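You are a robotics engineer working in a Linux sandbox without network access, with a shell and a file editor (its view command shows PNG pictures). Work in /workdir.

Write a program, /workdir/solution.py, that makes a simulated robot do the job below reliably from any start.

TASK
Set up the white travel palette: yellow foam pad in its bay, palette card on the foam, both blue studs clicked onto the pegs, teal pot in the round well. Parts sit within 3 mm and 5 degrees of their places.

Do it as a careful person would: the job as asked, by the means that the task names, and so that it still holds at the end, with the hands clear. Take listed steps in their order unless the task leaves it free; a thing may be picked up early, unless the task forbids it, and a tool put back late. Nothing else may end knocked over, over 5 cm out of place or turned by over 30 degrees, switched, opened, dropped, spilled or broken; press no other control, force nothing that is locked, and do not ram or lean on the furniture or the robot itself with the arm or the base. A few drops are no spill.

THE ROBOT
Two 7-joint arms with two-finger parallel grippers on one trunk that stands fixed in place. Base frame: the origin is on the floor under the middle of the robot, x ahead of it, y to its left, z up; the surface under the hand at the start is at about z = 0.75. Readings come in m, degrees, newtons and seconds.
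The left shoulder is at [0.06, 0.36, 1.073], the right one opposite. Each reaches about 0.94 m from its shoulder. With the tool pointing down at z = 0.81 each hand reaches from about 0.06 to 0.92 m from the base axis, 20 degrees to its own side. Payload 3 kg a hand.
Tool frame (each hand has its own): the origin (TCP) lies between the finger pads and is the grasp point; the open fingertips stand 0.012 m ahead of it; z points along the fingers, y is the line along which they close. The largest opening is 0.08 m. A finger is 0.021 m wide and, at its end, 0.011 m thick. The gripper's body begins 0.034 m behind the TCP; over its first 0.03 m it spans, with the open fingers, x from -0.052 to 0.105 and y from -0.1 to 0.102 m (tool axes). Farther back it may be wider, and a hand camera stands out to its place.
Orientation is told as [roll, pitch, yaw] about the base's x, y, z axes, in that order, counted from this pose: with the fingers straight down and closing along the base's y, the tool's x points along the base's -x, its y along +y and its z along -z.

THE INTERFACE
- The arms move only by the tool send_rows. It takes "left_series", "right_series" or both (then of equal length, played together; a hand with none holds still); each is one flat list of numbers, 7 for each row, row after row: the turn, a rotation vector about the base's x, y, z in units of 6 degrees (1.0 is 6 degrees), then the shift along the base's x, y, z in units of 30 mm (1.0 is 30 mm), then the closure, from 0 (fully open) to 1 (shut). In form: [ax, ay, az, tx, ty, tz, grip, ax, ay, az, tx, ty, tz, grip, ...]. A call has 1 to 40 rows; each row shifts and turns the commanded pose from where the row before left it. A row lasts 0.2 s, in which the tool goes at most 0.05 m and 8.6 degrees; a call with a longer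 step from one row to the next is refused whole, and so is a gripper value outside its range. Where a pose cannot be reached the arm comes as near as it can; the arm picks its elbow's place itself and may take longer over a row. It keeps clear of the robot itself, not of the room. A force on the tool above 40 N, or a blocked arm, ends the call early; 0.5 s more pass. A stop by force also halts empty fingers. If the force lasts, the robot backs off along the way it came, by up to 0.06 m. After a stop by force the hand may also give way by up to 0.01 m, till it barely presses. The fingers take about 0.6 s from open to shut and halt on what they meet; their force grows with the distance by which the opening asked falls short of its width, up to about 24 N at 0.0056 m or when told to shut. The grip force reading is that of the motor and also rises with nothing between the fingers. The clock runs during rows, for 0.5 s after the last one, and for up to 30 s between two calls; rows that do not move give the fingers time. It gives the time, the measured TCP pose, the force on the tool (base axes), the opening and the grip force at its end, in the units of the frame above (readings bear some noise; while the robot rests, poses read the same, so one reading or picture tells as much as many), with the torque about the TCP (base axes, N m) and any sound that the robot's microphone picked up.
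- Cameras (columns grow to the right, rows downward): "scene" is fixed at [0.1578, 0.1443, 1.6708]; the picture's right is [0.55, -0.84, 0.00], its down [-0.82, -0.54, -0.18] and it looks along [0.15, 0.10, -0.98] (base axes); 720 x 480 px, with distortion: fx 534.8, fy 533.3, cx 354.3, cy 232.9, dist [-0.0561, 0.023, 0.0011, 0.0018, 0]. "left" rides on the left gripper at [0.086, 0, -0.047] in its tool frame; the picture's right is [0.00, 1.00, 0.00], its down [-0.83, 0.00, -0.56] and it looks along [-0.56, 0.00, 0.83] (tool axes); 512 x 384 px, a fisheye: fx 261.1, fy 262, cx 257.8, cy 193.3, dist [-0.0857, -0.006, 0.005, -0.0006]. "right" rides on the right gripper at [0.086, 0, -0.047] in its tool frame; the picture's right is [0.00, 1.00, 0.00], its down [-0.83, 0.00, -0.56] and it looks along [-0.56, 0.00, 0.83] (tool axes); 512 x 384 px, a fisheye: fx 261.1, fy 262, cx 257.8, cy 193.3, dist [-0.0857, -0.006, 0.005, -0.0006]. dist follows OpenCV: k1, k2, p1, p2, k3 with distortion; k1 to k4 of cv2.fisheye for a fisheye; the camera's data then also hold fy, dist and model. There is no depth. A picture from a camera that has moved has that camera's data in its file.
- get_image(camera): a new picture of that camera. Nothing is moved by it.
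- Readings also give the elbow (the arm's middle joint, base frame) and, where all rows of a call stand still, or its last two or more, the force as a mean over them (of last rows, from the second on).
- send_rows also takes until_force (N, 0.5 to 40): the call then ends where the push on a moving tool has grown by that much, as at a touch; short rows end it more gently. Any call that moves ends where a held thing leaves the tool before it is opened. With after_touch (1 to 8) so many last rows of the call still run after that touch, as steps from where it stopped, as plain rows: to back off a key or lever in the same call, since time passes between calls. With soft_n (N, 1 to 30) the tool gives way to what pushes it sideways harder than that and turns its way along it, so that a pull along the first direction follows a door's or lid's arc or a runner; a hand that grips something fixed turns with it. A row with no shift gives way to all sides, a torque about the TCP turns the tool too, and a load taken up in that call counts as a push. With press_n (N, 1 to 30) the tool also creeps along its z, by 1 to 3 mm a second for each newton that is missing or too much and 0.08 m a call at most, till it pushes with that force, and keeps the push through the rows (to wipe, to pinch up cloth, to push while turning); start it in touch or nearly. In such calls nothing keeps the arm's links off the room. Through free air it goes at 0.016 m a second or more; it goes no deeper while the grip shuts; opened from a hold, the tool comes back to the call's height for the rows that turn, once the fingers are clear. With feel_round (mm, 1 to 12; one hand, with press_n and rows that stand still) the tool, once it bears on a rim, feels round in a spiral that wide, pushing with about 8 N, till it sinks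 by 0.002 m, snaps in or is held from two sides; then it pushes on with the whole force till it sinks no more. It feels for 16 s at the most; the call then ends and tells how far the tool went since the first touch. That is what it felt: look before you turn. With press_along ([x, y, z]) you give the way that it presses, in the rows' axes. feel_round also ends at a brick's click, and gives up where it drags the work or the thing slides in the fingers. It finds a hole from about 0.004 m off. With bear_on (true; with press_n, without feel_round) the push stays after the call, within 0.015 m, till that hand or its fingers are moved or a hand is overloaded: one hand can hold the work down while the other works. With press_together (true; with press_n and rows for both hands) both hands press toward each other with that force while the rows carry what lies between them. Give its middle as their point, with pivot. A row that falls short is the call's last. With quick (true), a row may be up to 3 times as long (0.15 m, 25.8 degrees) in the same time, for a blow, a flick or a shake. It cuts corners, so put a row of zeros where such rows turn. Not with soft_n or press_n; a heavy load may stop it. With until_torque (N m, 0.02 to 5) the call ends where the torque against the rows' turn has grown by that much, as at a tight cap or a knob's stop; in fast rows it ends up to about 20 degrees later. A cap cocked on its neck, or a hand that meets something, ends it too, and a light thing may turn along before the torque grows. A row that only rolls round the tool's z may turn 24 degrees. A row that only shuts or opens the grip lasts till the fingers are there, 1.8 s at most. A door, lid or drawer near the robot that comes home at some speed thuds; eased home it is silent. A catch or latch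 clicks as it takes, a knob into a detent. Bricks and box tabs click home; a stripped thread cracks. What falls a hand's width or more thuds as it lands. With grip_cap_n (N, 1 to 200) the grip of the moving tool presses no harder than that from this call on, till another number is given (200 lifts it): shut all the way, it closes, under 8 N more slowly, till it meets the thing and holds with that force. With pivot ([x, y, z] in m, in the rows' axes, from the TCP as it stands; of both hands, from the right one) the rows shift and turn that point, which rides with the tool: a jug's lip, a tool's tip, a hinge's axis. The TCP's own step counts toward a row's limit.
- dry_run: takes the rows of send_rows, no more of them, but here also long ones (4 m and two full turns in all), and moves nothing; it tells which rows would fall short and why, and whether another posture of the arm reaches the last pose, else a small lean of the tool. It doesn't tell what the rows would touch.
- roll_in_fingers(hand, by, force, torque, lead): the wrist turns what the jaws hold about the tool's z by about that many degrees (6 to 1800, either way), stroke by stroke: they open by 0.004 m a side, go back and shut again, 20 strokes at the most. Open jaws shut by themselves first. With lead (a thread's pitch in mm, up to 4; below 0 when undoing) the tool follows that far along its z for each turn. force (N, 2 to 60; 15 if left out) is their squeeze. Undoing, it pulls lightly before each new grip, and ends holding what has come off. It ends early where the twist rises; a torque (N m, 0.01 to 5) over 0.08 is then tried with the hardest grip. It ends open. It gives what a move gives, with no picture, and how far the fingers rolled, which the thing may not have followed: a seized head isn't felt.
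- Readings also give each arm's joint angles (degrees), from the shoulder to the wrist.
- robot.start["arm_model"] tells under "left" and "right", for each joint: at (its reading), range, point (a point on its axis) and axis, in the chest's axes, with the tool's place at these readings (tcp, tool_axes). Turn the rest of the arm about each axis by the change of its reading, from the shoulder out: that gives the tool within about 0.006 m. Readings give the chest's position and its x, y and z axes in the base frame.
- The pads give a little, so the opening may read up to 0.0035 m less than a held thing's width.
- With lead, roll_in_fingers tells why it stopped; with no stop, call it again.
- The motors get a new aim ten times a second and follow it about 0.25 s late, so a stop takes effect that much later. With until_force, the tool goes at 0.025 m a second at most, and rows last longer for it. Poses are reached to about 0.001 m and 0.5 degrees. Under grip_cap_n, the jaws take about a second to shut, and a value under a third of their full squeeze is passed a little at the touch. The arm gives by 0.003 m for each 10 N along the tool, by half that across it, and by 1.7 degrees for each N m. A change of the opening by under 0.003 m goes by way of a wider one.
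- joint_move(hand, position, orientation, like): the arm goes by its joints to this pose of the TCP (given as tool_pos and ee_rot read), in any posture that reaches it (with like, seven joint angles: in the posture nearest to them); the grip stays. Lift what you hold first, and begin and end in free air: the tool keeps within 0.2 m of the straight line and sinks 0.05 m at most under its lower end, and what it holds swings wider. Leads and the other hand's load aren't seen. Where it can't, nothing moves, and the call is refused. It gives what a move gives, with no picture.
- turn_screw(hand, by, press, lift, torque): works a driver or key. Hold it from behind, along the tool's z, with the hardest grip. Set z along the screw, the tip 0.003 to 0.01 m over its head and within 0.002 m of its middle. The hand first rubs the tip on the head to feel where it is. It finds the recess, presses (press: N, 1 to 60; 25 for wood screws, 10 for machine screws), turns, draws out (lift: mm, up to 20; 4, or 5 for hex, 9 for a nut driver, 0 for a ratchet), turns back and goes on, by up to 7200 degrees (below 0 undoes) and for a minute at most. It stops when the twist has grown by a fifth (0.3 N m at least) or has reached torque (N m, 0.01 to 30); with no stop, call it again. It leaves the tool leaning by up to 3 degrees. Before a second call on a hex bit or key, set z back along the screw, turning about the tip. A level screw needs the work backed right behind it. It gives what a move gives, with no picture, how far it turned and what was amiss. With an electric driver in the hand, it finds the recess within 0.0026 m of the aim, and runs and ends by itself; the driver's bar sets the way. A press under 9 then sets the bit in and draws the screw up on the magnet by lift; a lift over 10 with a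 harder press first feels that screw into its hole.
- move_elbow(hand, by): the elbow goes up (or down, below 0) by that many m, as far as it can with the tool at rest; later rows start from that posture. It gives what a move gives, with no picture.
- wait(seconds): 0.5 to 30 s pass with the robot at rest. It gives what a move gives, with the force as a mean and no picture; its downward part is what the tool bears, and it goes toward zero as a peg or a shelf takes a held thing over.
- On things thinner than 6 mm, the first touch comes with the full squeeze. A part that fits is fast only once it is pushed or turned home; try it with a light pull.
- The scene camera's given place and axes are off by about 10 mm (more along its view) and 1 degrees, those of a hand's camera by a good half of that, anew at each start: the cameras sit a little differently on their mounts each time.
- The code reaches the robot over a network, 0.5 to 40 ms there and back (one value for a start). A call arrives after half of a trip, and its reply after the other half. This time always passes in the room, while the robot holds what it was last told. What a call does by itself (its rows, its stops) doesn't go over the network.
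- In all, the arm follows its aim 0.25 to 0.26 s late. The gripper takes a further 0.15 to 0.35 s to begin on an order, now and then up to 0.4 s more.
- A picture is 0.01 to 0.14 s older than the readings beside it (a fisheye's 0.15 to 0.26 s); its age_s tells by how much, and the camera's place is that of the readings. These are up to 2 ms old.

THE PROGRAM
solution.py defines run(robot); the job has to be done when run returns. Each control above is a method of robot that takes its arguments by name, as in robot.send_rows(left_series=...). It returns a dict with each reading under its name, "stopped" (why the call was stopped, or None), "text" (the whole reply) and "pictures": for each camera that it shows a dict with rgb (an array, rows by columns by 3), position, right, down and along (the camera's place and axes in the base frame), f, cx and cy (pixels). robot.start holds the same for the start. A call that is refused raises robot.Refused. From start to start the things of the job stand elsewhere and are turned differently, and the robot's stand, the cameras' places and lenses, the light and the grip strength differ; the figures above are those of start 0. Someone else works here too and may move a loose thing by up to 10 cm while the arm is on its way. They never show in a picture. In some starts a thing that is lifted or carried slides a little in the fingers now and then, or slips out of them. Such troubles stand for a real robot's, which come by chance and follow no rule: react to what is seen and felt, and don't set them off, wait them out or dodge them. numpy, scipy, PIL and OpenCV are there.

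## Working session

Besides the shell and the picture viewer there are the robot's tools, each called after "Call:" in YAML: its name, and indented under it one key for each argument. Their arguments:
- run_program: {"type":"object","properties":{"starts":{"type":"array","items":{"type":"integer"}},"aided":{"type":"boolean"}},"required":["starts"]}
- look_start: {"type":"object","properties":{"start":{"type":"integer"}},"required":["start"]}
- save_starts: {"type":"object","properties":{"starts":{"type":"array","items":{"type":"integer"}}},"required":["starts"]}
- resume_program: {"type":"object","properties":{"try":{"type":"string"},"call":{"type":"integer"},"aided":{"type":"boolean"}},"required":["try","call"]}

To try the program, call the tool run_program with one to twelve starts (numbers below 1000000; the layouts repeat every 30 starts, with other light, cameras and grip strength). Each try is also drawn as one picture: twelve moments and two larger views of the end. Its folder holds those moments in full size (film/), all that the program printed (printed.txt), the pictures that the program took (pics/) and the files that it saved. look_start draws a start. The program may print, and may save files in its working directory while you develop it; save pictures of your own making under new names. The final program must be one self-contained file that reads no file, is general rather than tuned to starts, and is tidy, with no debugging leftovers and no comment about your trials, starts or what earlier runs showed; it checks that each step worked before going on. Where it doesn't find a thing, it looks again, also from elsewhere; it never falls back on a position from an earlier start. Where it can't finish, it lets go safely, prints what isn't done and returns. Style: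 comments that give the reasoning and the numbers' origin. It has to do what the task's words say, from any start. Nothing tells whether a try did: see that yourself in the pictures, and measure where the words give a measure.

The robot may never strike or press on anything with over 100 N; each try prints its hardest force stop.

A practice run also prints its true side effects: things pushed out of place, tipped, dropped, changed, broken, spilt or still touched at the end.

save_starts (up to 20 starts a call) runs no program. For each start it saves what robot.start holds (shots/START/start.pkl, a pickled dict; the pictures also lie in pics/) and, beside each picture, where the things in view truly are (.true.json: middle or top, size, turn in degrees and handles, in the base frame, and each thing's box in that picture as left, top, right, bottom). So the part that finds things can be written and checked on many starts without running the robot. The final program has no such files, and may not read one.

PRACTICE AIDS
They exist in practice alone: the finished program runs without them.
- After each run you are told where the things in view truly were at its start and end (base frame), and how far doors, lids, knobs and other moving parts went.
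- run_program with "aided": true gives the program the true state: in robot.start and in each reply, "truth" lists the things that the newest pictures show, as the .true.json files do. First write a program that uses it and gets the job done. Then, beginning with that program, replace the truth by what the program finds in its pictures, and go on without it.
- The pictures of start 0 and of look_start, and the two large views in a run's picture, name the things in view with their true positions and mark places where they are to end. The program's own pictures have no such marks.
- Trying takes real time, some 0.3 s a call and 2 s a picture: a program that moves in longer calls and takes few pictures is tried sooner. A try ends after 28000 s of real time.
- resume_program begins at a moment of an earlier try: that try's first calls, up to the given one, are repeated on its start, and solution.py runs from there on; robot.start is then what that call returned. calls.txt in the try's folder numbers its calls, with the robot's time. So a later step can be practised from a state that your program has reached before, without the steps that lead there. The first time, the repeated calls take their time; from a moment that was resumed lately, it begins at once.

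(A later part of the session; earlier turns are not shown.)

```bash
cd /workdir && for r in 127 136 122 138; do echo == $r; cut -c1-170 runs/021_start$r/res.txt | head -17; done
```

```text
== 127
card card[799.3 392.8 757.5] y111.1 p1.1 r14.6 m0.99 ERR[ 0.4 -0.2 -0.2] 0.1 | tool[799.5 392.8 762.1] yaw -69 lean 0.0 st 0.660 roll 0.0 pitch -0.0
lost
card card[799.2 392.5 757.9] y111.1 p1.0 r14.8 m0.99 ERR[ 0.3 -0.5  0.2] 0.1 | tool[799.4 392.5 762.1] yaw -69 lean 0.0 st 0.660 roll -0.0 pitch 0.0
lost
card card[799.1 393.4 757.9] y111.3 p0.7 r14.5 m0.94 ERR[-0.9  0.4  0.1] 0.3 | tool[799.2 393.4 762.1] yaw -69 lean 0.0 st 0.660 roll 0.0 pitch 0.0
lost
card card[799.4 392.7 758.5] y111.2 p1.5 r14.5 m0.97 ERR[ 0.5 -0.3  0.8] 0.2 | tool[799.6 392.6 762.4] yaw -69 lean 1.5 st 0.662 roll 0.0 pitch 1.5
lost
== 136
card card[833.4 365.2 758.6] y87.5 p1.9 r-14.2 m1.00 ERR[0.3 0.2 0.9] 0.5 | tool[833.6 377.  764. ] yaw -93 lean 2.2 st 0.686 roll 2.2 pitch 0.0
d2.4 cap10 z0 764.9 z1 764.6 f1 4.3 -> w51.4 z764.9 f5.3 up w46.3 
card card[825.7 366.  757.8] y91.4 p1.4 r-13.5 m1.00 ERR[-0.4  0.   0.1] 0.4 | tool[823.7 381.7 770.1] yaw -90 lean 20.0 st 0.663 roll 7.5 pitch -18.5
d1.2 cap10 z0 769.6 z1 769.5 f1 3.2 -> w53.0 z769.2 f3.9 up w53.0 
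d1.2 cap6 z0 769.9 z1 769.7 f1 2.7 -> w53.1 z769.2 f2.5 up w53.2 
d2.4 cap6 z0 769.7 z1 769.6 f1 3.9 -> w53.0 z769.0 f2.6 up w53.0 
d2.4 cap10 z0 769.9 z1 769.7 f1 3.7 -> w53.0 z769.4 f3.7 up w53.0 
d1.2 cap10 z0 769.7 z1 769.6 f1 2.5 -> w37.2 z771.4 f7.1 up w30.1 
card card[815.1 364.  757.6] y90.3 p1.3 r-11.3 m1.00 ERR[ 0.1 -0.   0.9] 0.3 | tool[812.7 371.7 769.9] yaw -90 lean 11.3 st 0.636 roll 11.3 pitch 0.0
d1.2 cap6 z0 770.0 z1 769.9 f1 2.4 -> w0.2 z771.6 f6.3 up w0.2 
== 122
card card[740.  292.9 750.6] y88.1 p-0.1 r-0.1 m0.99 ERR[ 0.  -0.1  0.9] 0.1 | tool[739.8 284.9 762.2] yaw -92 lean 0.0 st 0.604 roll -0.0 pitch 0.0
d2.4 cap10 z0 762.0 z1 761.9 f1 4.7 -> w53.3 z761.9 f4.6 up w53.3 
d1.2 cap10 z0 761.9 z1 761.9 f1 3.0 -> w53.4 z761.9 f1.7 up w53.4 
d1.2 cap6 z0 762.0 z1 762.0 f1 2.3 -> w53.7 z762.0 f3.3 up w53.7 
d2.4 cap6 z0 761.8 z1 761.8 f1 4.1 -> w63.4 z761.9 f1.0 up w49.4 stopped in row 1 (left hand): the force on the tool passed i
d2.4 cap10 z0 762.2 z1 762.2 f1 3.1 -> w53.2 z762.2 f4.7 up w53.2 
d1.2 cap10 z0 762.2 z1 762.2 f1 2.8 -> w57.4 z762.2 f0.6 up w48.4 stopped in row 1 (left hand): the force on the tool passed i
card card[739.6 293.  750.4] y88.3 p-0.1 r-0.1 m0.99 ERR[-0.4  0.   0.7] 0.3 | tool[739.4 285.1 762.2] yaw -92 lean 0.0 st 0.604 roll -0.0 pitch -0.0
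d1.2 cap6 z0 762.1 z1 762.0 f1 2.2 -> w53.8 z762.0 f3.7 up w53.8 
d2.4 cap6 z0 761.9 z1 761.9 f1 6.7 -> w53.6 z761.9 f5.4 up w53.6 
d3.6 cap10 z0 762.3 z1 762.3 f1 5.2 -> w53.3 z762.3 f5.4 up w53.3 
d0.6 cap6 z0 761.9 z1 762.0 f1 -0.2 -> w54.4 z761.9 f-0.5 up w53.6 stopped in row 1 (left hand): the held thing left the tool; 
d0 cap6 z0 762.3 z1 762.3 f1 0.5 -> w53.6 z762.0 f1.1 up w53.6 
d0 cap10 z0 762.2 z1 762.2 f1 0.2 -> w53.4 z762.2 f-0.1 up w53.4 
d0 cap6 z0 761.9 z1 761.9 f1 0.0 -> w3.2 z762.4 f2.7 up w0.0 
card card[741.7 291.7 750.8] y88.4 p-0.0 r0.1 m1.00 ERR[-0.3 -0.3  1.1] 0.4 | tool[741.6 287.7 762.2] yaw -92 lean 0.0 st 0.606 roll -0.0 pitch -0.0
d0 cap10 z0 761.9 z1 761.9 f1 1.8 -> w53.2 z761.9 f0.1 up w53.2 
== 138
card card[659.6 365.1 763.3] y2.4 p8.0 r11.2 m1.00 ERR[-0.4  0.  -0.4] -0.6 | tool[658.3 362.9 773.6] yaw 3 lean 13.9 st 0.496 roll 11.2 pitch -8.0
d2.4 cap10 z0 773.3 z1 771.4 f1 2.5 -> w53.4 z770.7 f-0.9 up w53.4 
d1.2 cap10 z0 774.2 z1 772.6 f1 -0.6 -> w53.6 z772.6 f1.0 up w53.6 
d1.2 cap6 z0 773.4 z1 772.6 f1 -0.5 -> w53.6 z772.8 f-0.8 up w53.6 
d2.4 cap6 z0 773.1 z1 771.3 f1 0.6 -> w53.5 z770.8 f-0.7 up w53.5 
d2.4 cap10 z0 773.6 z1 771.4 f1 2.1 -> w53.5 z770.2 f0.5 up w53.5 
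d1.2 cap10 z0 774.2 z1 772.5 f1 -1.6 -> w53.7 z772.4 f0.1 up w53.5 
d1.2 cap6 z0 774.1 z1 772.5 f1 0.2 -> w53.3 z772.5 f0.0 up w53.3 
d2.4 cap6 z0 773.8 z1 772.0 f1 0.0 -> w53.4 z772.0 f-0.1 up w53.4 
d3.6 cap10 z0 773.6 z1 771.3 f1 3.6 -> w53.5 z770.4 f2.3 up w53.5 
d0.6 cap6 z0 773.3 z1 772.3 f1 -0.4 -> w53.6 z772.4 f-0.2 up w53.6 
d0 cap6 z0 774.0 z1 774.0 f1 -0.6 -> w53.6 z774.0 f-0.5 up w53.6 
d0 cap10 z0 773.2 z1 773.2 f1 0.1 -> w53.5 z773.3 f-0.3 up w53.5 
d0 cap6 z0 773.4 z1 773.4 f1 -0.2 -> w53.3 z773.4 f0.3 up w53.3 
d0 cap10 z0 773.1 z1 773.1 f1 1.4 -> w53.4 z773.2 f0.1 up w53.4 
d0 cap10 z0 772.8 z1 772.8 f1 0.6 -> w53.6 z773.2 f0.5 up w53.6 
```

```bash
cd /workdir && wc -l src/*.py && cat src/10_base.py
```

```text
  217 src/10_base.py
  479 src/20_sight.py
  348 src/30_bench.py
  105 src/40_grip.py
  308 src/50_job.py
 1457 total
from itertools import product

import cv2
import numpy as np
from scipy.ndimage import gaussian_filter1d
from scipy.spatial import ConvexHull
from scipy.spatial.transform import Rotation as Rot

MM = 0.001
UP = np.array([0.0, 0.0, 1.0])
FLAT = np.array([1.0, 1.0, 0.0])
DOWN = np.diag([-1.0, 1.0, -1.0])       # tool axes at roll = pitch = yaw = 0

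# The robot, from its description.
BENCH = 0.75                            # nominal height of the bench top
SHOULDER = np.array([0.06, 0.36, 1.073])
TIP = 12 * MM                           # fingertips ahead of the TCP
FINGER = 21 * MM                        # a finger's width
OPEN = 80 * MM
EYE = np.array([0.086, 0.0, -0.047])    # hand camera in the tool frame
EYE_AXES = np.array([[0, 1, 0], [-0.827, 0, -0.562], [-0.562, 0, 0.827]]).T
CRUISE = BENCH + 0.092                  # TCP height at which the tips clear all in the work area


# ---------------------------------------------------------------- geometry

def unit(v):
    return v / np.maximum(np.linalg.norm(v, axis=-1, keepdims=True), 1e-12)


def turn(axis, degrees):
    return Rot.from_rotvec(np.radians(degrees) * np.asarray(axis, float)).as_matrix()


def along(degrees):
    return np.array([np.cos(np.radians(degrees)), np.sin(np.radians(degrees)), 0.0])


def bearing(v):
    return np.degrees(np.arctan2(v[1], v[0]))


def wrap(degrees, period=360.0):
    return (degrees + period / 2) % period - period / 2


def radius(p):
    """Level distance from the shoulder."""
    return np.linalg.norm((p - SHOULDER) * FLAT, axis=-1)


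def slope(v):
    """Angle between a direction and the vertical."""
    return np.degrees(np.arccos(np.clip(abs(v[2]), 0, 1)))


def upright(yaw):
    """Tool axes with the fingers straight down; the camera looks toward `yaw`."""
    return turn(UP, yaw) @ DOWN


def leaning(p, R, degrees):
    """R tipped so that the fingers point away from the shoulder, which adds reach at p."""
    return turn(np.cross(unit((p - SHOULDER) * FLAT), UP), degrees) @ R


def yaw_and_lean(p, R):
    """Split tool axes into a yaw and a lean (rotation vector).

    The last joint reads yaw minus the arm's bearing and runs from -209 to 119 degrees,
    so the yaw is unwrapped about the middle of that range."""
    axis = np.cross(UP, -R[:, 2])
    lean = unit(axis) * np.arctan2(np.linalg.norm(axis), -R[2, 2])
    yaw = bearing((Rot.from_rotvec(-lean).as_matrix() @ R @ DOWN)[:, 0])
    middle = bearing(p - SHOULDER) - 45
    return middle + wrap(yaw - middle), lean


def stretch(p, R):
    """Distance from the shoulder to the wrist, which by the arm model lies 0.21 m behind
    the TCP and 0.088 m off the tool's axis."""
    w = p - 0.2104 * R[:, 2] - SHOULDER
    axial = w @ R[:, 2]
    return np.hypot(axial, np.linalg.norm(w - axial * R[:, 2]) - 0.088)


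def reachable(p, R, near=0.215, far=0.706):
    """The elbow is straight at a stretch of 0.719 m and fully bent at 0.213 m."""
    twist = yaw_and_lean(p, R)[0] - bearing(p - SHOULDER)
    return near < stretch(p, R) < far and -200 < twist < 110


# ---------------------------------------------------------------- the arm

class Arm:
    """The left arm. Rows count from the commanded pose, which is tracked here as the aim."""

    def __init__(self, robot):
        self.robot = robot
        self.read(robot.start)
        self.aim_p, self.aim_R = self.p, self.R
        self.closure = 0.0
        self.held = None                # the part in the fingers, in the tool frame
        self.sounds = []

    def read(self, reply):
        self.p = np.array(reply["left_tool_pos"])
        self.R = Rot.from_euler("xyz", reply["left_ee_rot"], degrees=True).as_matrix() @ DOWN
        self.width = reply["left_grip_width"]
        self.force = np.array(reply["left_force"])
        self.stopped = reply["stopped"]

    def play(self, poses, **options):
        """Run through absolute poses, one row each. False if the robot stopped on the way."""
        for first in range(0, len(poses), 40):
            rows, lag = [], self.aim_p - self.p
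            for p, R in poses[first:first + 40]:
                twist = Rot.from_matrix(R @ self.aim_R.T).as_rotvec(degrees=True)
                rows += [*twist / 6, *(p - self.aim_p) / 0.03, self.closure]
                self.aim_p, self.aim_R = p, R
            reply = self.robot.send_rows(left_series=[float(v) for v in rows], **options)
            self.read(reply)
            self.sounds.append(str(reply.get("heard", "")))
            if self.stopped or np.linalg.norm(self.aim_p - self.p) > 12 * MM:
                # After a stop or a row out of reach the robot aims at where the tool got.
                self.aim_p, self.aim_R = self.p + lag * FLAT * (np.linalg.norm(lag) < 3 * MM), self.R
                return False
        return True

    def path(self, p, R, step, start=None):
        """Poses to the goal, eased in and out. They curve round the shoulder, where a straight
        line could leave the arm's reach, and turn the way the last joint allows."""
        ends = []
        for q, axes in (start or (self.aim_p, self.aim_R), (p, R)):
            yaw, lean = yaw_and_lean(q, axes)
            ends.append(np.r_[radius(q), bearing(q - SHOULDER), q[2] - SHOULDER[2], yaw, lean])
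        change = ends[1] - ends[0]
        length = np.linalg.norm(change[:3] * [1, np.radians(max(ends[0][0], ends[1][0])), 1])
        angle = abs(change[3]) + np.degrees(np.linalg.norm(change[4:]))
        # A row may turn 8.6 degrees. The first and the last row are half steps.
        steps = np.r_[0.5, np.ones(int(max(length / step, angle / 8.3))), 0.5] if length + angle * MM > 2 * MM else [1]
        states = ends[0] + np.outer(np.cumsum(steps) / np.sum(steps), change)
        return [(SHOULDER + r * along(around) + z * UP, Rot.from_rotvec(lean).as_matrix() @ upright(yaw))
                for r, around, z, yaw, *lean in states]

    def move(self, p, R=None, step=0.045, **options):
        return self.play(self.path(p, self.aim_R if R is None else R, step), **options)

    def route(self, stops, step):
        """Poses from the present aim through all the stops."""
        poses = [(self.aim_p, self.aim_R)]
        for stop in stops:
            poses += self.path(*stop, step, start=poses[-1])
        return poses[1:]

    def travel(self, p, R, height=CRUISE, step=0.045, via=()):
        """Up to a safe height, across and down; ends with a still row for a sharp picture."""
        stops = [(q * FLAT + height * UP, axes) for q, axes in via]
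        if self.aim_p[2] < height:
            stops.insert(0, (self.aim_p * FLAT + height * UP, self.aim_R))
        if p[2] < height:
            stops.append((p * FLAT + height * UP, R))
        poses = self.route(stops + [(p, R)], step)
        return self.play(poses + poses[-1:])

    def settle(self, p, R, within=0.5 * MM):
        """Correct the pose by the readings; False if something is in the way. Even the least
        move scatters by 0.5 mm, so this takes several goes, and the demand eases with each."""
        for attempt in range(12):
            miss = p - self.p
            twist = Rot.from_matrix(R @ self.R.T).as_rotvec()
            ease = 1 + attempt / 15
            if np.linalg.norm(miss * [1, 1, 0.6]) < within * ease and np.linalg.norm(twist) < np.radians(0.3) * ease:
                break
            if not self.move(self.aim_p + 0.75 * miss, Rot.from_rotvec(0.8 * twist).as_matrix() @ self.aim_R, until_force=4):
                return False
        return np.linalg.norm(p - self.p) < 2 * MM

    def touch(self, shift, force=3.0, step=2 * MM):
        """Shift slowly till something pushes back with that force; True if it did."""
        count = int(np.ceil(np.linalg.norm(shift) / step))
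        poses = [(self.aim_p + shift * k / count, self.aim_R) for k in range(1, count + 1)]
        return not self.play(poses, until_force=force)

    def jaws(self, width, **options):
        self.closure = float(np.clip(1 - width / OPEN, 0, 1))
        self.play([(self.aim_p, self.aim_R)] * 2, **options)


def park_right_arm(robot):
    """One arm does the job; the other waits in front of its own shoulder, out of the way."""
    shift = np.array([0.38, -0.46, 1.05]) - robot.start["right_tool_pos"]
    count = int(np.linalg.norm(shift) / 0.04) + 1
    robot.send_rows(right_series=[0.0, 0.0, 0.0, *map(float, shift / count / 0.03), 0.0] * count)


def viewpoint(target, yaw, distance, slant=23.0):
    """A tool pose from which the camera sees the target from about that distance, looking
    toward `yaw` at `slant` from the vertical. Where that is out of reach, the tool leans,
    shifts or rises as little as will do. None if nothing does."""
    outward = unit((target - SHOULDER) * FLAT)
    wish = target + distance * (np.cos(np.radians(slant)) * UP - np.sin(np.radians(slant)) * along(yaw))
    options = [(abs(lean) / 12 + abs(shift) / 0.02 + rise / 0.02, lean, shift, rise)
               for lean in (0, 10, 20, 30, -10, -20)
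               for shift in (0, -0.02, -0.04, -0.06, -0.09, -0.12, -0.16, 0.02, 0.04, 0.07, 0.1)
               for rise in (0, 0.02, 0.05, 0.09)]
    for _, lean, shift, rise in sorted(options):
        R = leaning(target, upright(yaw), lean)
        eye = wish + shift * outward + rise * UP
        p = eye - R @ EYE
        x, y, z = (target - eye) @ R @ EYE_AXES
        # The picture's top edge is 44 degrees off its axis, the fingers begin 17 below it.
        in_sight = -21 < np.degrees(np.arctan2(y, z)) < 6 and abs(np.degrees(np.arctan2(x, z))) < 30
        if in_sight and p[2] > CRUISE - 0.02 + abs(lean) * 0.0008 and reachable(p, R, 0.235, 0.70):
            return p, R
    return None
```

```bash
cd /workdir && cat src/20_sight.py
```

```text
# ---------------------------------------------------------------- shapes

def oblong(length, width, count=14):
    """Points round a rectangle, and their outward normals."""
    points, normals = [], []
    for n, across, reach in (((0, 1), length, width), ((0, -1), length, width),
                             ((1, 0), width, length), ((-1, 0), width, length)):
        steps = np.linspace(-0.44, 0.44, round(count * np.sqrt(across / width)))
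        points += [(n[0] * reach / 2 + n[1] * s * across, n[1] * reach / 2 + n[0] * s * across, 0) for s in steps]
        normals += [(*n, 0)] * len(steps)
    return np.array(points, float), np.array(normals, float)


def circle(diameter, count=40):
    normals = np.array([along(a) for a in np.arange(count) * 360 / count])
    return normals * diameter / 2, normals


def lattice(length, width, spacing):
    """Points that cover a rectangle out to its edges."""
    x, y = np.meshgrid(*(np.linspace(-s / 2, s / 2, int(np.ceil(s / spacing)) + 1) for s in (length, width)))
    return np.c_[x.ravel(), y.ravel(), 0 * x.ravel()]


def crossing(eye, points, height):
    """Where the rays from the eye to the points reach that height: x, y and the share of the way."""
    share = (height - eye[2]) / np.minimum(points[..., 2] - eye[2], -1e-6)
    return (*(eye[k] + share * (points[..., k] - eye[k]) for k in (0, 1)), share)


class Kind:
    """An upright box or cylinder of one colour; its frame lies in the middle of its underside."""

    def __init__(self, name, colour, length, width, height, is_round=False):
        self.name, self.colour, self.is_round = name, colour, is_round
        self.length, self.width, self.height = length * MM, width * MM, height * MM
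        self.outline = circle(self.width) if is_round else oblong(self.length, self.width)

    def covers(self, x, y, margin=0.0):
        if self.is_round:
            return np.hypot(x, y) < self.width / 2 + margin
        return (abs(x) < self.length / 2 + margin) & (abs(y) < self.width / 2 + margin)

    def top(self, x, y, margin):
        """Its height as an obstacle."""
        return np.where(self.covers(x, y, margin), self.height, -np.inf)

    def hides(self, eye, points):
        """Whether it lies between the eye and the points."""
        hidden = False
        for height in np.linspace(self.height, 0, 4 if self.is_round else 1):
            x, y, share = crossing(eye, points, height)
            hidden = hidden | ((share < 1) & self.covers(x, y, 3 * MM))
        return hidden

    def edges(self, eye):
        """Colours that end at an edge, its points, its normals and, unless it is level, its
        direction, as seen from `eye`. Under the lamp a box's sides look as dark as the
        bench, so it ends at its top."""
        points, normals = self.outline
        yield (self.colour,), points + UP * self.height, normals


class Palette(Kind):
    def top(self, x, y, margin):
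        top = super().top(x, y, margin)
        top = np.where(BAY.covers(x - BAY_X, y, -margin), BAY_FLOOR, top)
        top = np.where(WELL.covers(x - WELL_X, y, -margin), WELL_FLOOR, top)
        return np.where(np.min([np.hypot(x - u, y) for u in PEG_X], axis=0) < 3 * MM + margin, PEG_TOP, top)


class Backdrop(Kind):
    def hides(self, eye, points):
        """The palette as it hides the card's edges: white on white has none, whether the card
        lies before or behind it. Over the foam in the bay they show."""
        x, y, _ = crossing(eye, points, self.height)
        return self.covers(x, y, 2 * MM) & ~BAY.covers(x - BAY_X, y, -MM)


class Well(Kind):
    def edges(self, eye):
        """A hole: the light side of its edge is the outer one."""
        points, normals = self.outline
        yield ("white",), points, -normals


class Foam(Kind):
    def edges(self, eye):
        """Under the lamp its side may look light or dark, so a side in view counts only from close
        by, in the hand's shadow, where it is yellow down to its foot. Glare may turn the top white."""
        points, normals = self.outline
        far = np.sum((eye - points) * normals, axis=1) < 0.015 * eye[2]
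        yield ("yellow", "white"), points[far] + UP * self.height, normals[far]
        if eye[2] < 0.11:
            yield ("yellow",), points[~far] + UP * MM, normals[~far]    # the edge is rounded by 1 mm


class Cup(Kind):
    """A cylinder with an opening in one end, in any attitude."""

    def __init__(self, name, colours, width, height, inset, bore, open_end):
        super().__init__(name, colours[0], width, width, height, True)
        self.colours, self.inset, self.bore, self.open_end = colours, inset * MM, bore * MM, open_end

    def edges(self, eye):
        """Its outline: the rims where just one of their two faces is in view, and the wall
        between them. Rounded rims make it look smaller by the inset."""
        points, normals = circle(self.width - 2 * self.inset)
        eye = eye - UP * self.height / 2
        wall = np.sum((eye - points) * normals, axis=1) > 0
        for end in (-1, 1):
            edge = wall != (end * eye[2] > self.height / 2)
            rim = points + UP * (self.height + end * (self.height - self.inset)) / 2
            yield self.colours, rim[edge], normals[edge] + end * UP
        heights = np.linspace(0, self.height, int(self.height * np.sin(np.radians(slope(unit(eye)))) / 0.002))[1:-1]
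        for flank in np.flatnonzero(wall != np.roll(wall, 1)):
            yield self.colours, points[flank] + np.outer(heights, UP), normals[flank] + 0 * heights[:, None], UP
        if self.open_end * unit(eye - self.open_end * UP * self.height / 2)[2] > 0.15:
            points, normals = circle(self.bore, int(self.bore / MM) + 10)
            yield ("light", "dark"), points + UP * self.height * (self.open_end > 0), -normals


class Pot(Kind):
    def edges(self, eye):
        """While it stands, its glossy wall mirrors the bench, and only the lip shows clean edges."""
        points, normals = self.outline
        far = normals @ unit(eye) < 0.1
        yield ("teal",), points[far] + UP * self.height, normals[far]
        yield ("white",), points - 2.6 * MM * normals + UP * self.height, -normals


class Rest(Kind):
    """The wooden pad rest: two rails 8 mm wide, 72 mm apart, and a bar between them."""

    def covers(self, x, y, margin=0.0):
        rail = abs(abs(y) - 36 * MM) < 4 * MM + margin
        return super().covers(x, y, margin) & (rail | (abs(x) < 8 * MM + margin))

    def edges(self, eye):
        points, normals = oblong(self.length, 8 * MM, 4)
        for side in (-1, 1):
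            rail = points + [0, side * 36 * MM, self.height]
            far = np.sum((eye - rail) * normals, axis=1) < 0
            yield ("wood",), rail[far], normals[far]


class Lid(Kind):
    def top(self, x, y, margin):
        """A tray with a 3 mm floor and wall; its faint colour places it only to about 2 mm."""
        margin += 2 * MM
        return np.where(self.covers(x, y, -3 * MM - margin), 3 * MM, super().top(x, y, margin))


# Sizes in mm, measured in calibrated close views; the palette's heights also by touch.
PALETTE = Palette("palette", "white", 204, 74, 14.5)
BACKDROP = Backdrop("palette", "white", 204, 74, 14.5)
BAY = Kind("bay", "white", 118, 57.4, 0)
WELL = Well("well", "white", 34.6, 34.6, 0, True)
FOAM = Foam("foam pad", "yellow", 115, 55, 6)
CARD = Kind("card", "white", 114, 54, 0.6)
STUD = Cup("stud", ("blue",), 24, 14, inset=0.55, bore=6.6, open_end=-1)
POT = Pot("pot", "teal", 32, 32, 30, True)
TUMBLED_POT = Cup("pot", ("teal", "dark"), 32, 30, inset=0.5, bore=26.8, open_end=1)
REST = Rest("pad rest", "wood", 124, 80, 14)
LID = Lid("lid", "olive", 308, 212, 12)
MAT = Kind("cutting mat", "green", 270, 200, 3)

# In the palette's frame, whose x points toward the well; SEATS tells where each part's underside belongs.
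BAY_X, WELL_X, PEG_X = -22.3 * MM, 78.7 * MM, (-86.8 * MM, 42.2 * MM)
BAY_FLOOR, WELL_FLOOR, PEG_TOP = 8 * MM, 6 * MM, 23 * MM
SEATS = {
    "foam pad in its bay": (FOAM, (BAY_X, 0, BAY_FLOOR)),
    "card on the foam": (CARD, (BAY_X, 0, BAY_FLOOR + FOAM.height)),
    "stud on the outer peg": (STUD, (PEG_X[0], 0, 15 * MM)),
    "stud on the inner peg": (STUD, (PEG_X[1], 0, 15 * MM)),
    "pot in the well": (POT, (WELL_X, 0, WELL_FLOOR)),
}


class Thing:
    """A kind at a pose. `match` is the share of its outline that the pictures bore out."""

    def __init__(self, kind, p, R=np.eye(3), match=0.0):
        self.kind, self.p, self.R, self.match = kind, np.array(p, float), R, match

    def at(self, points):
        return np.asarray(points) @ self.R.T + self.p

    def local(self, points):
        return (points - self.p) @ self.R

    def moved(self, change):
        """Shifted (m) and turned (radians) in its own frame."""
        return Thing(self.kind, self.at(change[:3]), self.R @ Rot.from_rotvec(change[3:6]).as_matrix())

    def upside_down(self):
        return self.moved([0, 0, self.kind.height, np.pi, 0, 0])

    def inside(self, frame):
        """The same thing, given in another thing's frame."""
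        return Thing(self.kind, frame.local(self.p), frame.R.T @ self.R, self.match)

    def carried_by(self, frame):
        """The reverse of `inside`."""
        return Thing(self.kind, frame.at(self.p), frame.R @ self.R, self.match)

    def top(self, points, margin=0.0):
        """The height of its top over or under the points; -inf beside it."""
        if self.kind.is_round and self.tilt > 25:           # tumbled: the drum that encloses it
            reach = np.hypot(self.kind.width, self.kind.height) / 2
            rise = (self.kind.height * abs(self.R[2, 2]) + self.kind.width * np.hypot(*self.R[2, :2])) / 2
            return np.where(np.linalg.norm((points - self.middle) * FLAT, axis=-1) < reach + margin, self.middle[2] + rise, -np.inf)
        local = self.local(points)
        rise = (self.kind.height - local[..., 2]) / max(self.R[2, 2], 0.3)
        x, y, _ = np.moveaxis(local + rise[..., None] * self.R[2], -1, 0)
        return points[..., 2] + rise + self.kind.top(x, y, margin) - self.kind.height

    def hides(self, eye, points):
        return self.kind.hides(self.local(eye), self.local(points))

    @property
    def tilt(self):
        return np.degrees(np.arccos(np.clip(self.R[2, 2], -1, 1)))

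    @property
    def middle(self):
        return self.at(UP * self.kind.height / 2)


# ---------------------------------------------------------------- pictures

class Eye:
    """The hand camera: its lens, and its mount in the tool frame."""

    def __init__(self, robot, arm):
        self.robot, self.arm = robot, arm
        picture = robot.start["pictures"]["left"]
        self.focal = np.array([picture["f"], picture["fy"]])
        self.centre = np.array([picture["cx"], picture["cy"]])
        self.lens = np.r_[picture["dist"][::-1], 1.0]
        axes = Rot.from_matrix(np.array([picture[k] for k in ("right", "down", "along")]).T).as_matrix()
        self.mount = Thing(None, (picture["position"] - arm.p) @ arm.R, arm.R.T @ axes)
        self.cast = np.zeros(2)     # log green/red and green/blue of the bare bench

    def look(self):
        return View(self, self.robot.get_image(camera="left")["pictures"]["left"]["rgb"])

    def balance(self, views, bare):
        """Take the colour cast from points on the bench."""
        pixels = [view.project(bare) for view in views]
        r, g, b = np.log(np.vstack([sample(view.rgb, px[None])[0, view.shows(bare, px)]
                                    for view, px in zip(views, pixels)]) + 8).T
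        self.cast = np.median([g - r, g - b], axis=1)


class View:
    """A picture with the tool pose that it was taken from."""

    def __init__(self, eye, rgb):
        self.eye, self.rgb = eye, rgb.astype(np.float32)
        self.tool, self.opening = Thing(None, eye.arm.p, eye.arm.R), eye.arm.width
        self.load = eye.arm.held and eye.arm.held.carried_by(self.tool)
        self.layers, self.grids = {}, {}

    @property
    def place(self):
        return self.tool.at(self.eye.mount.p)

    def project(self, points, mount=None):
        c = (mount or self.eye.mount).local(self.tool.local(points))
        r = np.hypot(c[..., 0], c[..., 1]) + 1e-12
        angle = np.minimum(np.arctan2(r, c[..., 2]), 1.5)
        bent = angle * np.polyval(self.eye.lens, angle ** 2)
        return c[..., :2] * (bent / r)[..., None] * self.eye.focal + self.eye.centre

    def shows(self, points, pixels):
        """Whether points lie in the lens's circle and are not behind the fingers or their load."""
        off_axis = np.linalg.norm((pixels - self.eye.centre) / self.eye.focal, axis=-1)
        ray = self.tool.local(points) - self.eye.mount.p
        share = (self.eye.mount.p[0] - FINGER / 2) / np.maximum(-ray[..., 0], 1e-6)
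        _, y, z = np.moveaxis(self.eye.mount.p + share[..., None] * ray, -1, 0)
        between = (abs(y) < self.opening / 2 - 0.5 * MM) & (z > -20 * MM)
        shown = (off_axis < 0.95) & (pixels[..., 1] > 4) & ((share > 1) | (z > TIP + 2 * MM) | between)
        return shown & ~self.load.hides(self.place, points) if self.load else shown

    def grid(self, height):
        """The pixels of the grid's cells at that height, and which of them are well in view."""
        if height not in self.grids:
            points = GRID + height * UP
            pixels = self.project(points)
            self.grids[height] = pixels, self.shows(points, pixels) & (unit(self.place - points)[..., 2] > 0.45)
        return self.grids[height]

    def layer(self, colour):
        """How surely each pixel has that colour."""
        if colour not in self.layers:
            logs = np.log(cv2.GaussianBlur(self.rgb, (0, 0), 2 if colour in ("olive", "bare") else 0.8) + 8)
            self.layers[colour] = np.float32(colour_share(colour, *logs.transpose(2, 0, 1), self.eye.cast))
        return self.layers[colour]


def ramp(x, zero, one):
    return np.clip((x - zero) / (one - zero), 0, 1)


def colour_share(colour, r, g, b, cast):
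    """Colours from the logarithms of the channels, whose differences hold in shadow too.

    Measured (green, yellow) against the bench: stud (0.8, -0.33), pot (0.75, 0),
    cutting mat (0.57, 0.14), lid (0.08, 0), wood (-0.06, 0.21), foam (0, 0.65)."""
    green, yellow = g - r - cast[0], g - b - cast[1]
    if colour == "white":
        return np.minimum(np.minimum(r, g), b) / 0.8
    if colour in ("light", "dark"):
        return g / (0.8 if colour == "light" else -0.8)
    if colour == "yellow":
        # Glare clips the foam, which undoes the cast; this mix is blind to warm light and wood.
        return ramp(g - b + 1.5 * np.minimum(g - r, 0), 0.08, 0.3) * ramp(g - r, 0.25, 0.12)
    if colour == "blue":
        return ramp(green, 0.08, 0.35) * ramp(-yellow - 0.15 * green, 0, 0.08)
    if colour == "teal":
        return ramp(green, 0.1, 0.35) * ramp(abs(yellow + 0.05 * green) - 0.12 * green, 0.05, 0)
    if colour == "wood":
        return ramp(yellow, 0.05, 0.15) * ramp(yellow + 2 * green, 0.4, 0.25)
    if colour == "bare":
        return ramp(abs(yellow + 1.5 * green), 0.12, 0.06) * ramp(yellow, 0.15, 0.07)
    if colour == "olive":
        return ramp(yellow + 1.5 * green, 0.03, 0.1) * ramp(np.hypot(green, yellow), 0.3, 0.2)
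    return ramp(green, 0.2, 0.35) * ramp(yellow, -0.1, 0)


def sample(image, pixels):
    maps = np.float32(pixels).reshape(len(pixels), -1, 2)
    values = cv2.remap(image, maps, None, cv2.INTER_LINEAR, borderMode=cv2.BORDER_REPLICATE)
    return values.reshape(pixels.shape[:-1] + image.shape[2:])


def find_edges(thing, view, reach, others):
    """Search `reach` pixels to either side of the thing's outline for the step in its colour.

    Gives the outline's points, the pixels found for them, the outward directions there, and
    how many points were in sight."""
    found, in_sight = [], 0
    spacing = max(reach / 12, 0.25)
    offsets = np.arange(-reach - 12 * spacing, reach + 12.1 * spacing, spacing)
    for colours, points, normals, *course in thing.kind.edges(thing.local(view.place)):
        if len(points) == 0:
            continue
        pixels, ahead, beyond = (view.project(thing.at(points + 1e-4 * step))
                                 for step in (0, course[0] if course else np.cross(UP, normals), normals))
        tangent = unit(ahead - pixels)
        outward = tangent[:, ::-1] * [1, -1]
        outward *= np.sign(np.sum(outward * (beyond - pixels), axis=1))[:, None]
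        lines = (pixels[:, None, None] + outward[:, None, None] * offsets[:, None, None]
                 + tangent[:, None, None] * [[-1], [0], [1]])
        profiles = np.array([sample(view.layer(c), lines).mean(axis=2) for c in colours[:1 if reach > 6 else 2]])
        span = 6 if reach <= 3 else 3
        strength = fall = np.max(np.roll(profiles, span, axis=2) - np.roll(profiles, -span, axis=2), axis=0)
        if reach <= 3:
            # At the last, the raw channels place the edge: blur leaves their steepest point where it is.
            rise = gaussian_filter1d(sample(view.rgb, lines).mean(axis=2), 3, axis=1, order=1)
            strength = np.linalg.norm(rise, axis=2) * ramp(fall, 0.1, 0.25)
        best = 12 + np.argmax((strength * np.exp(-0.2 * (offsets / reach) ** 2))[:, 12:-12], axis=1)
        seen = view.shows(thing.at(points), pixels)
        for other in others:
            seen &= ~other.hides(view.place, thing.at(points))
        good = seen & (fall[np.arange(len(best)), best] > 0.25) & (abs(offsets[best]) < reach - spacing / 2)
        burnt_out = sample(view.rgb, lines[:, 6:-6, 1]).min(axis=(1, 2)) > 225
        in_sight += np.sum(good | (seen & ~burnt_out))
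        found.append((points[good], (pixels + outward * offsets[best, None])[good], outward[good]))
    return (*map(np.concatenate, zip(*found)), in_sight)


def fit(thing, views, freedom, reaches=(20, 12, 6, 3, 3), others=(), mount_freedom=(0,) * 6):
    """Move the thing till its outline lies on the edges in all the views.

    A freedom is the likely size of a change (3 shifts in mm, 3 turns in degrees, in the
    thing's own frame); 0 holds that one fixed. `others` are things that may hide it.
    The camera's mount can be fitted along with it."""
    eye = views[0].eye
    to_si = np.repeat([MM, np.radians(1)], 3)
    scale = np.r_[freedom * to_si, mount_freedom * to_si, 0.4]  # last: pixels by which edges bloom
    free = np.flatnonzero(scale)
    start, mount, x = thing, eye.mount, np.zeros(len(free))

    def unpack(x):
        change = np.zeros(13)
        change[free] = x * scale[free]
        return start.moved(change), mount.moved(change[6:]), change[12]

    def misses(x):
        thing, mount, bloom = unpack(x)
        return np.concatenate([np.sum((view.project(thing.at(points), mount) - pixels) * outward, axis=1) + bloom
                               for view, (points, pixels, outward, _) in zip(views, edges)])

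    for reach in reaches:
        edges = [find_edges(thing, view, reach, others) for view in views]
        for noise in reach * np.array([0.8, 0.4, 0.2, 0.15]):
            # Gauss-Newton, with Cauchy weights against the edges of other things.
            miss = misses(x)
            slopes = np.array([misses(x + step) - miss for step in np.eye(len(x)) * 1e-4]) * 1e4
            weighted = slopes / (noise ** 2 + miss ** 2)
            x = x - np.linalg.solve(weighted @ slopes.T + np.eye(len(x)), weighted @ miss + x)
        thing, eye.mount, _ = unpack(x)
    # A thing that is mostly out of sight does not count as seen.
    hits, in_sight = np.sum(abs(misses(x)) < 1.2), sum(e[3] for e in edges)
    thing.match = hits / max(in_sight, 0.6 * len(thing.kind.outline[0]))
    thing.evidence = hits - (in_sight - hits) / 3
    return thing


def fit_tumbled(guess, views, others):
    """Fit a round part whatever way it lies, from a first guess at each of 13 directions of its
    axis. The outline is the same either way up, so its opening has to tell the ends apart."""
    kind = TUMBLED_POT if guess.kind is POT else guess.kind
    attitudes = [np.eye(3)] + [turn(along(yaw), tilt) for tilt, span in ((45, 360), (90, 180)) for yaw in range(0, span, 45)]
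    fits = [fit(Thing(kind, guess.middle - R[:, 2] * kind.height / 2, R), views, (8, 8, 8, 25, 25, 0), (16, 8, 4, 3), others)
            for R in attitudes]
    fits += [fit(t.upside_down(), views, (2, 2, 2, 5, 5, 0), (4, 3), others) for t in fits]
    best = max(fits, key=lambda t: t.evidence)
    return Thing(guess.kind, best.p, best.R, best.match)


# All that the arm can reach, from above.
CELL = 2.5 * MM
GRID = np.stack(np.meshgrid(np.arange(0.1, 1.2, CELL), np.arange(-0.4, 0.9, CELL), 0.0, indexing="ij"), -1)[:, :, 0]


def cell_of(points):
    """The index of the points' cells in the grid."""
    index = np.clip(np.round((points - GRID[0, 0])[..., :2] / CELL), 0, np.array(GRID.shape[:2]) - 1)
    return tuple(np.moveaxis(index.astype(int), -1, 0))


def grown(mask, distance):
    """A mask of the grid, widened all round by that distance, or shrunk if that is negative."""
    size = 2 * round(abs(distance) / CELL) + 1
    disc = cv2.getStructuringElement(cv2.MORPH_ELLIPSE, (size, size))
    return (cv2.dilate if distance > 0 else cv2.erode)(np.uint8(mask), disc) > 0


def plan(views, colour, height):
    """The colour's share in each cell of the grid at that height; NaN where fewer than two
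    views show it. The median over the views removes glare and what stands at another height."""
    stack = []
    for view in views:
        pixels, seen = view.grid(height)
        share = sample(view.layer(colour), pixels)
        if colour == "white":
            # Exposure varies, so white means much lighter than the bench within 6 cm.
            lit = np.where(seen, cv2.blur(share, (3, 3)), np.float32(99))
            share = ramp(share - cv2.morphologyEx(lit, cv2.MORPH_OPEN, np.ones((49, 49))), 0.3, 0.8)
        stack.append(np.where(seen, share, np.nan))
    count = np.sum(~np.isnan(stack), axis=0)
    median = np.take_along_axis(np.sort(stack, axis=0), np.where(count > 2, count // 2, 0)[None], 0)[0]
    return np.where(count >= min(2, len(views)), median, np.nan)


def candidates(kind, shares, bench):
    """Poses, best first, at which the kind's footprint has its colour and the surround has not."""
    stride, surround = (2, 0.03) if kind.width > 0.1 else (1, 0.012)
    shares, cell = np.float32(np.nan_to_num(shares - 0.5))[::stride, ::stride], CELL * stride
    reach = np.ceil((np.hypot(kind.length, kind.width) / 2 + 1.5 * surround) / cell)
    x, y = np.mgrid[-reach:reach + 1, -reach:reach + 1] * cell
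    best, best_yaw = np.zeros_like(shares), np.zeros_like(shares)
    for yaw in [0] if kind.is_round else np.arange(0, 180, 0.8 / kind.length):
        c, s, _ = along(yaw)
        inside = kind.covers(c * x + s * y, c * y - s * x)
        ring = kind.covers(c * x + s * y, c * y - s * x, surround) & ~inside
        score = cv2.filter2D(shares, -1, np.float32(inside / inside.sum() - ring / ring.sum()))
        best_yaw[score > best] = yaw
        best = np.maximum(best, score)
    things = []
    while len(things) < 4 and best.max() > 0.28:
        peak = np.unravel_index(best.argmax(), best.shape)
        things.append(Thing(kind, GRID[::stride, ::stride][peak] + bench * UP, turn(UP, best_yaw[peak]), best[peak]))
        cv2.circle(best, (int(peak[1]), int(peak[0])), int(0.7 * kind.width / cell), 0, -1)
    return things
```

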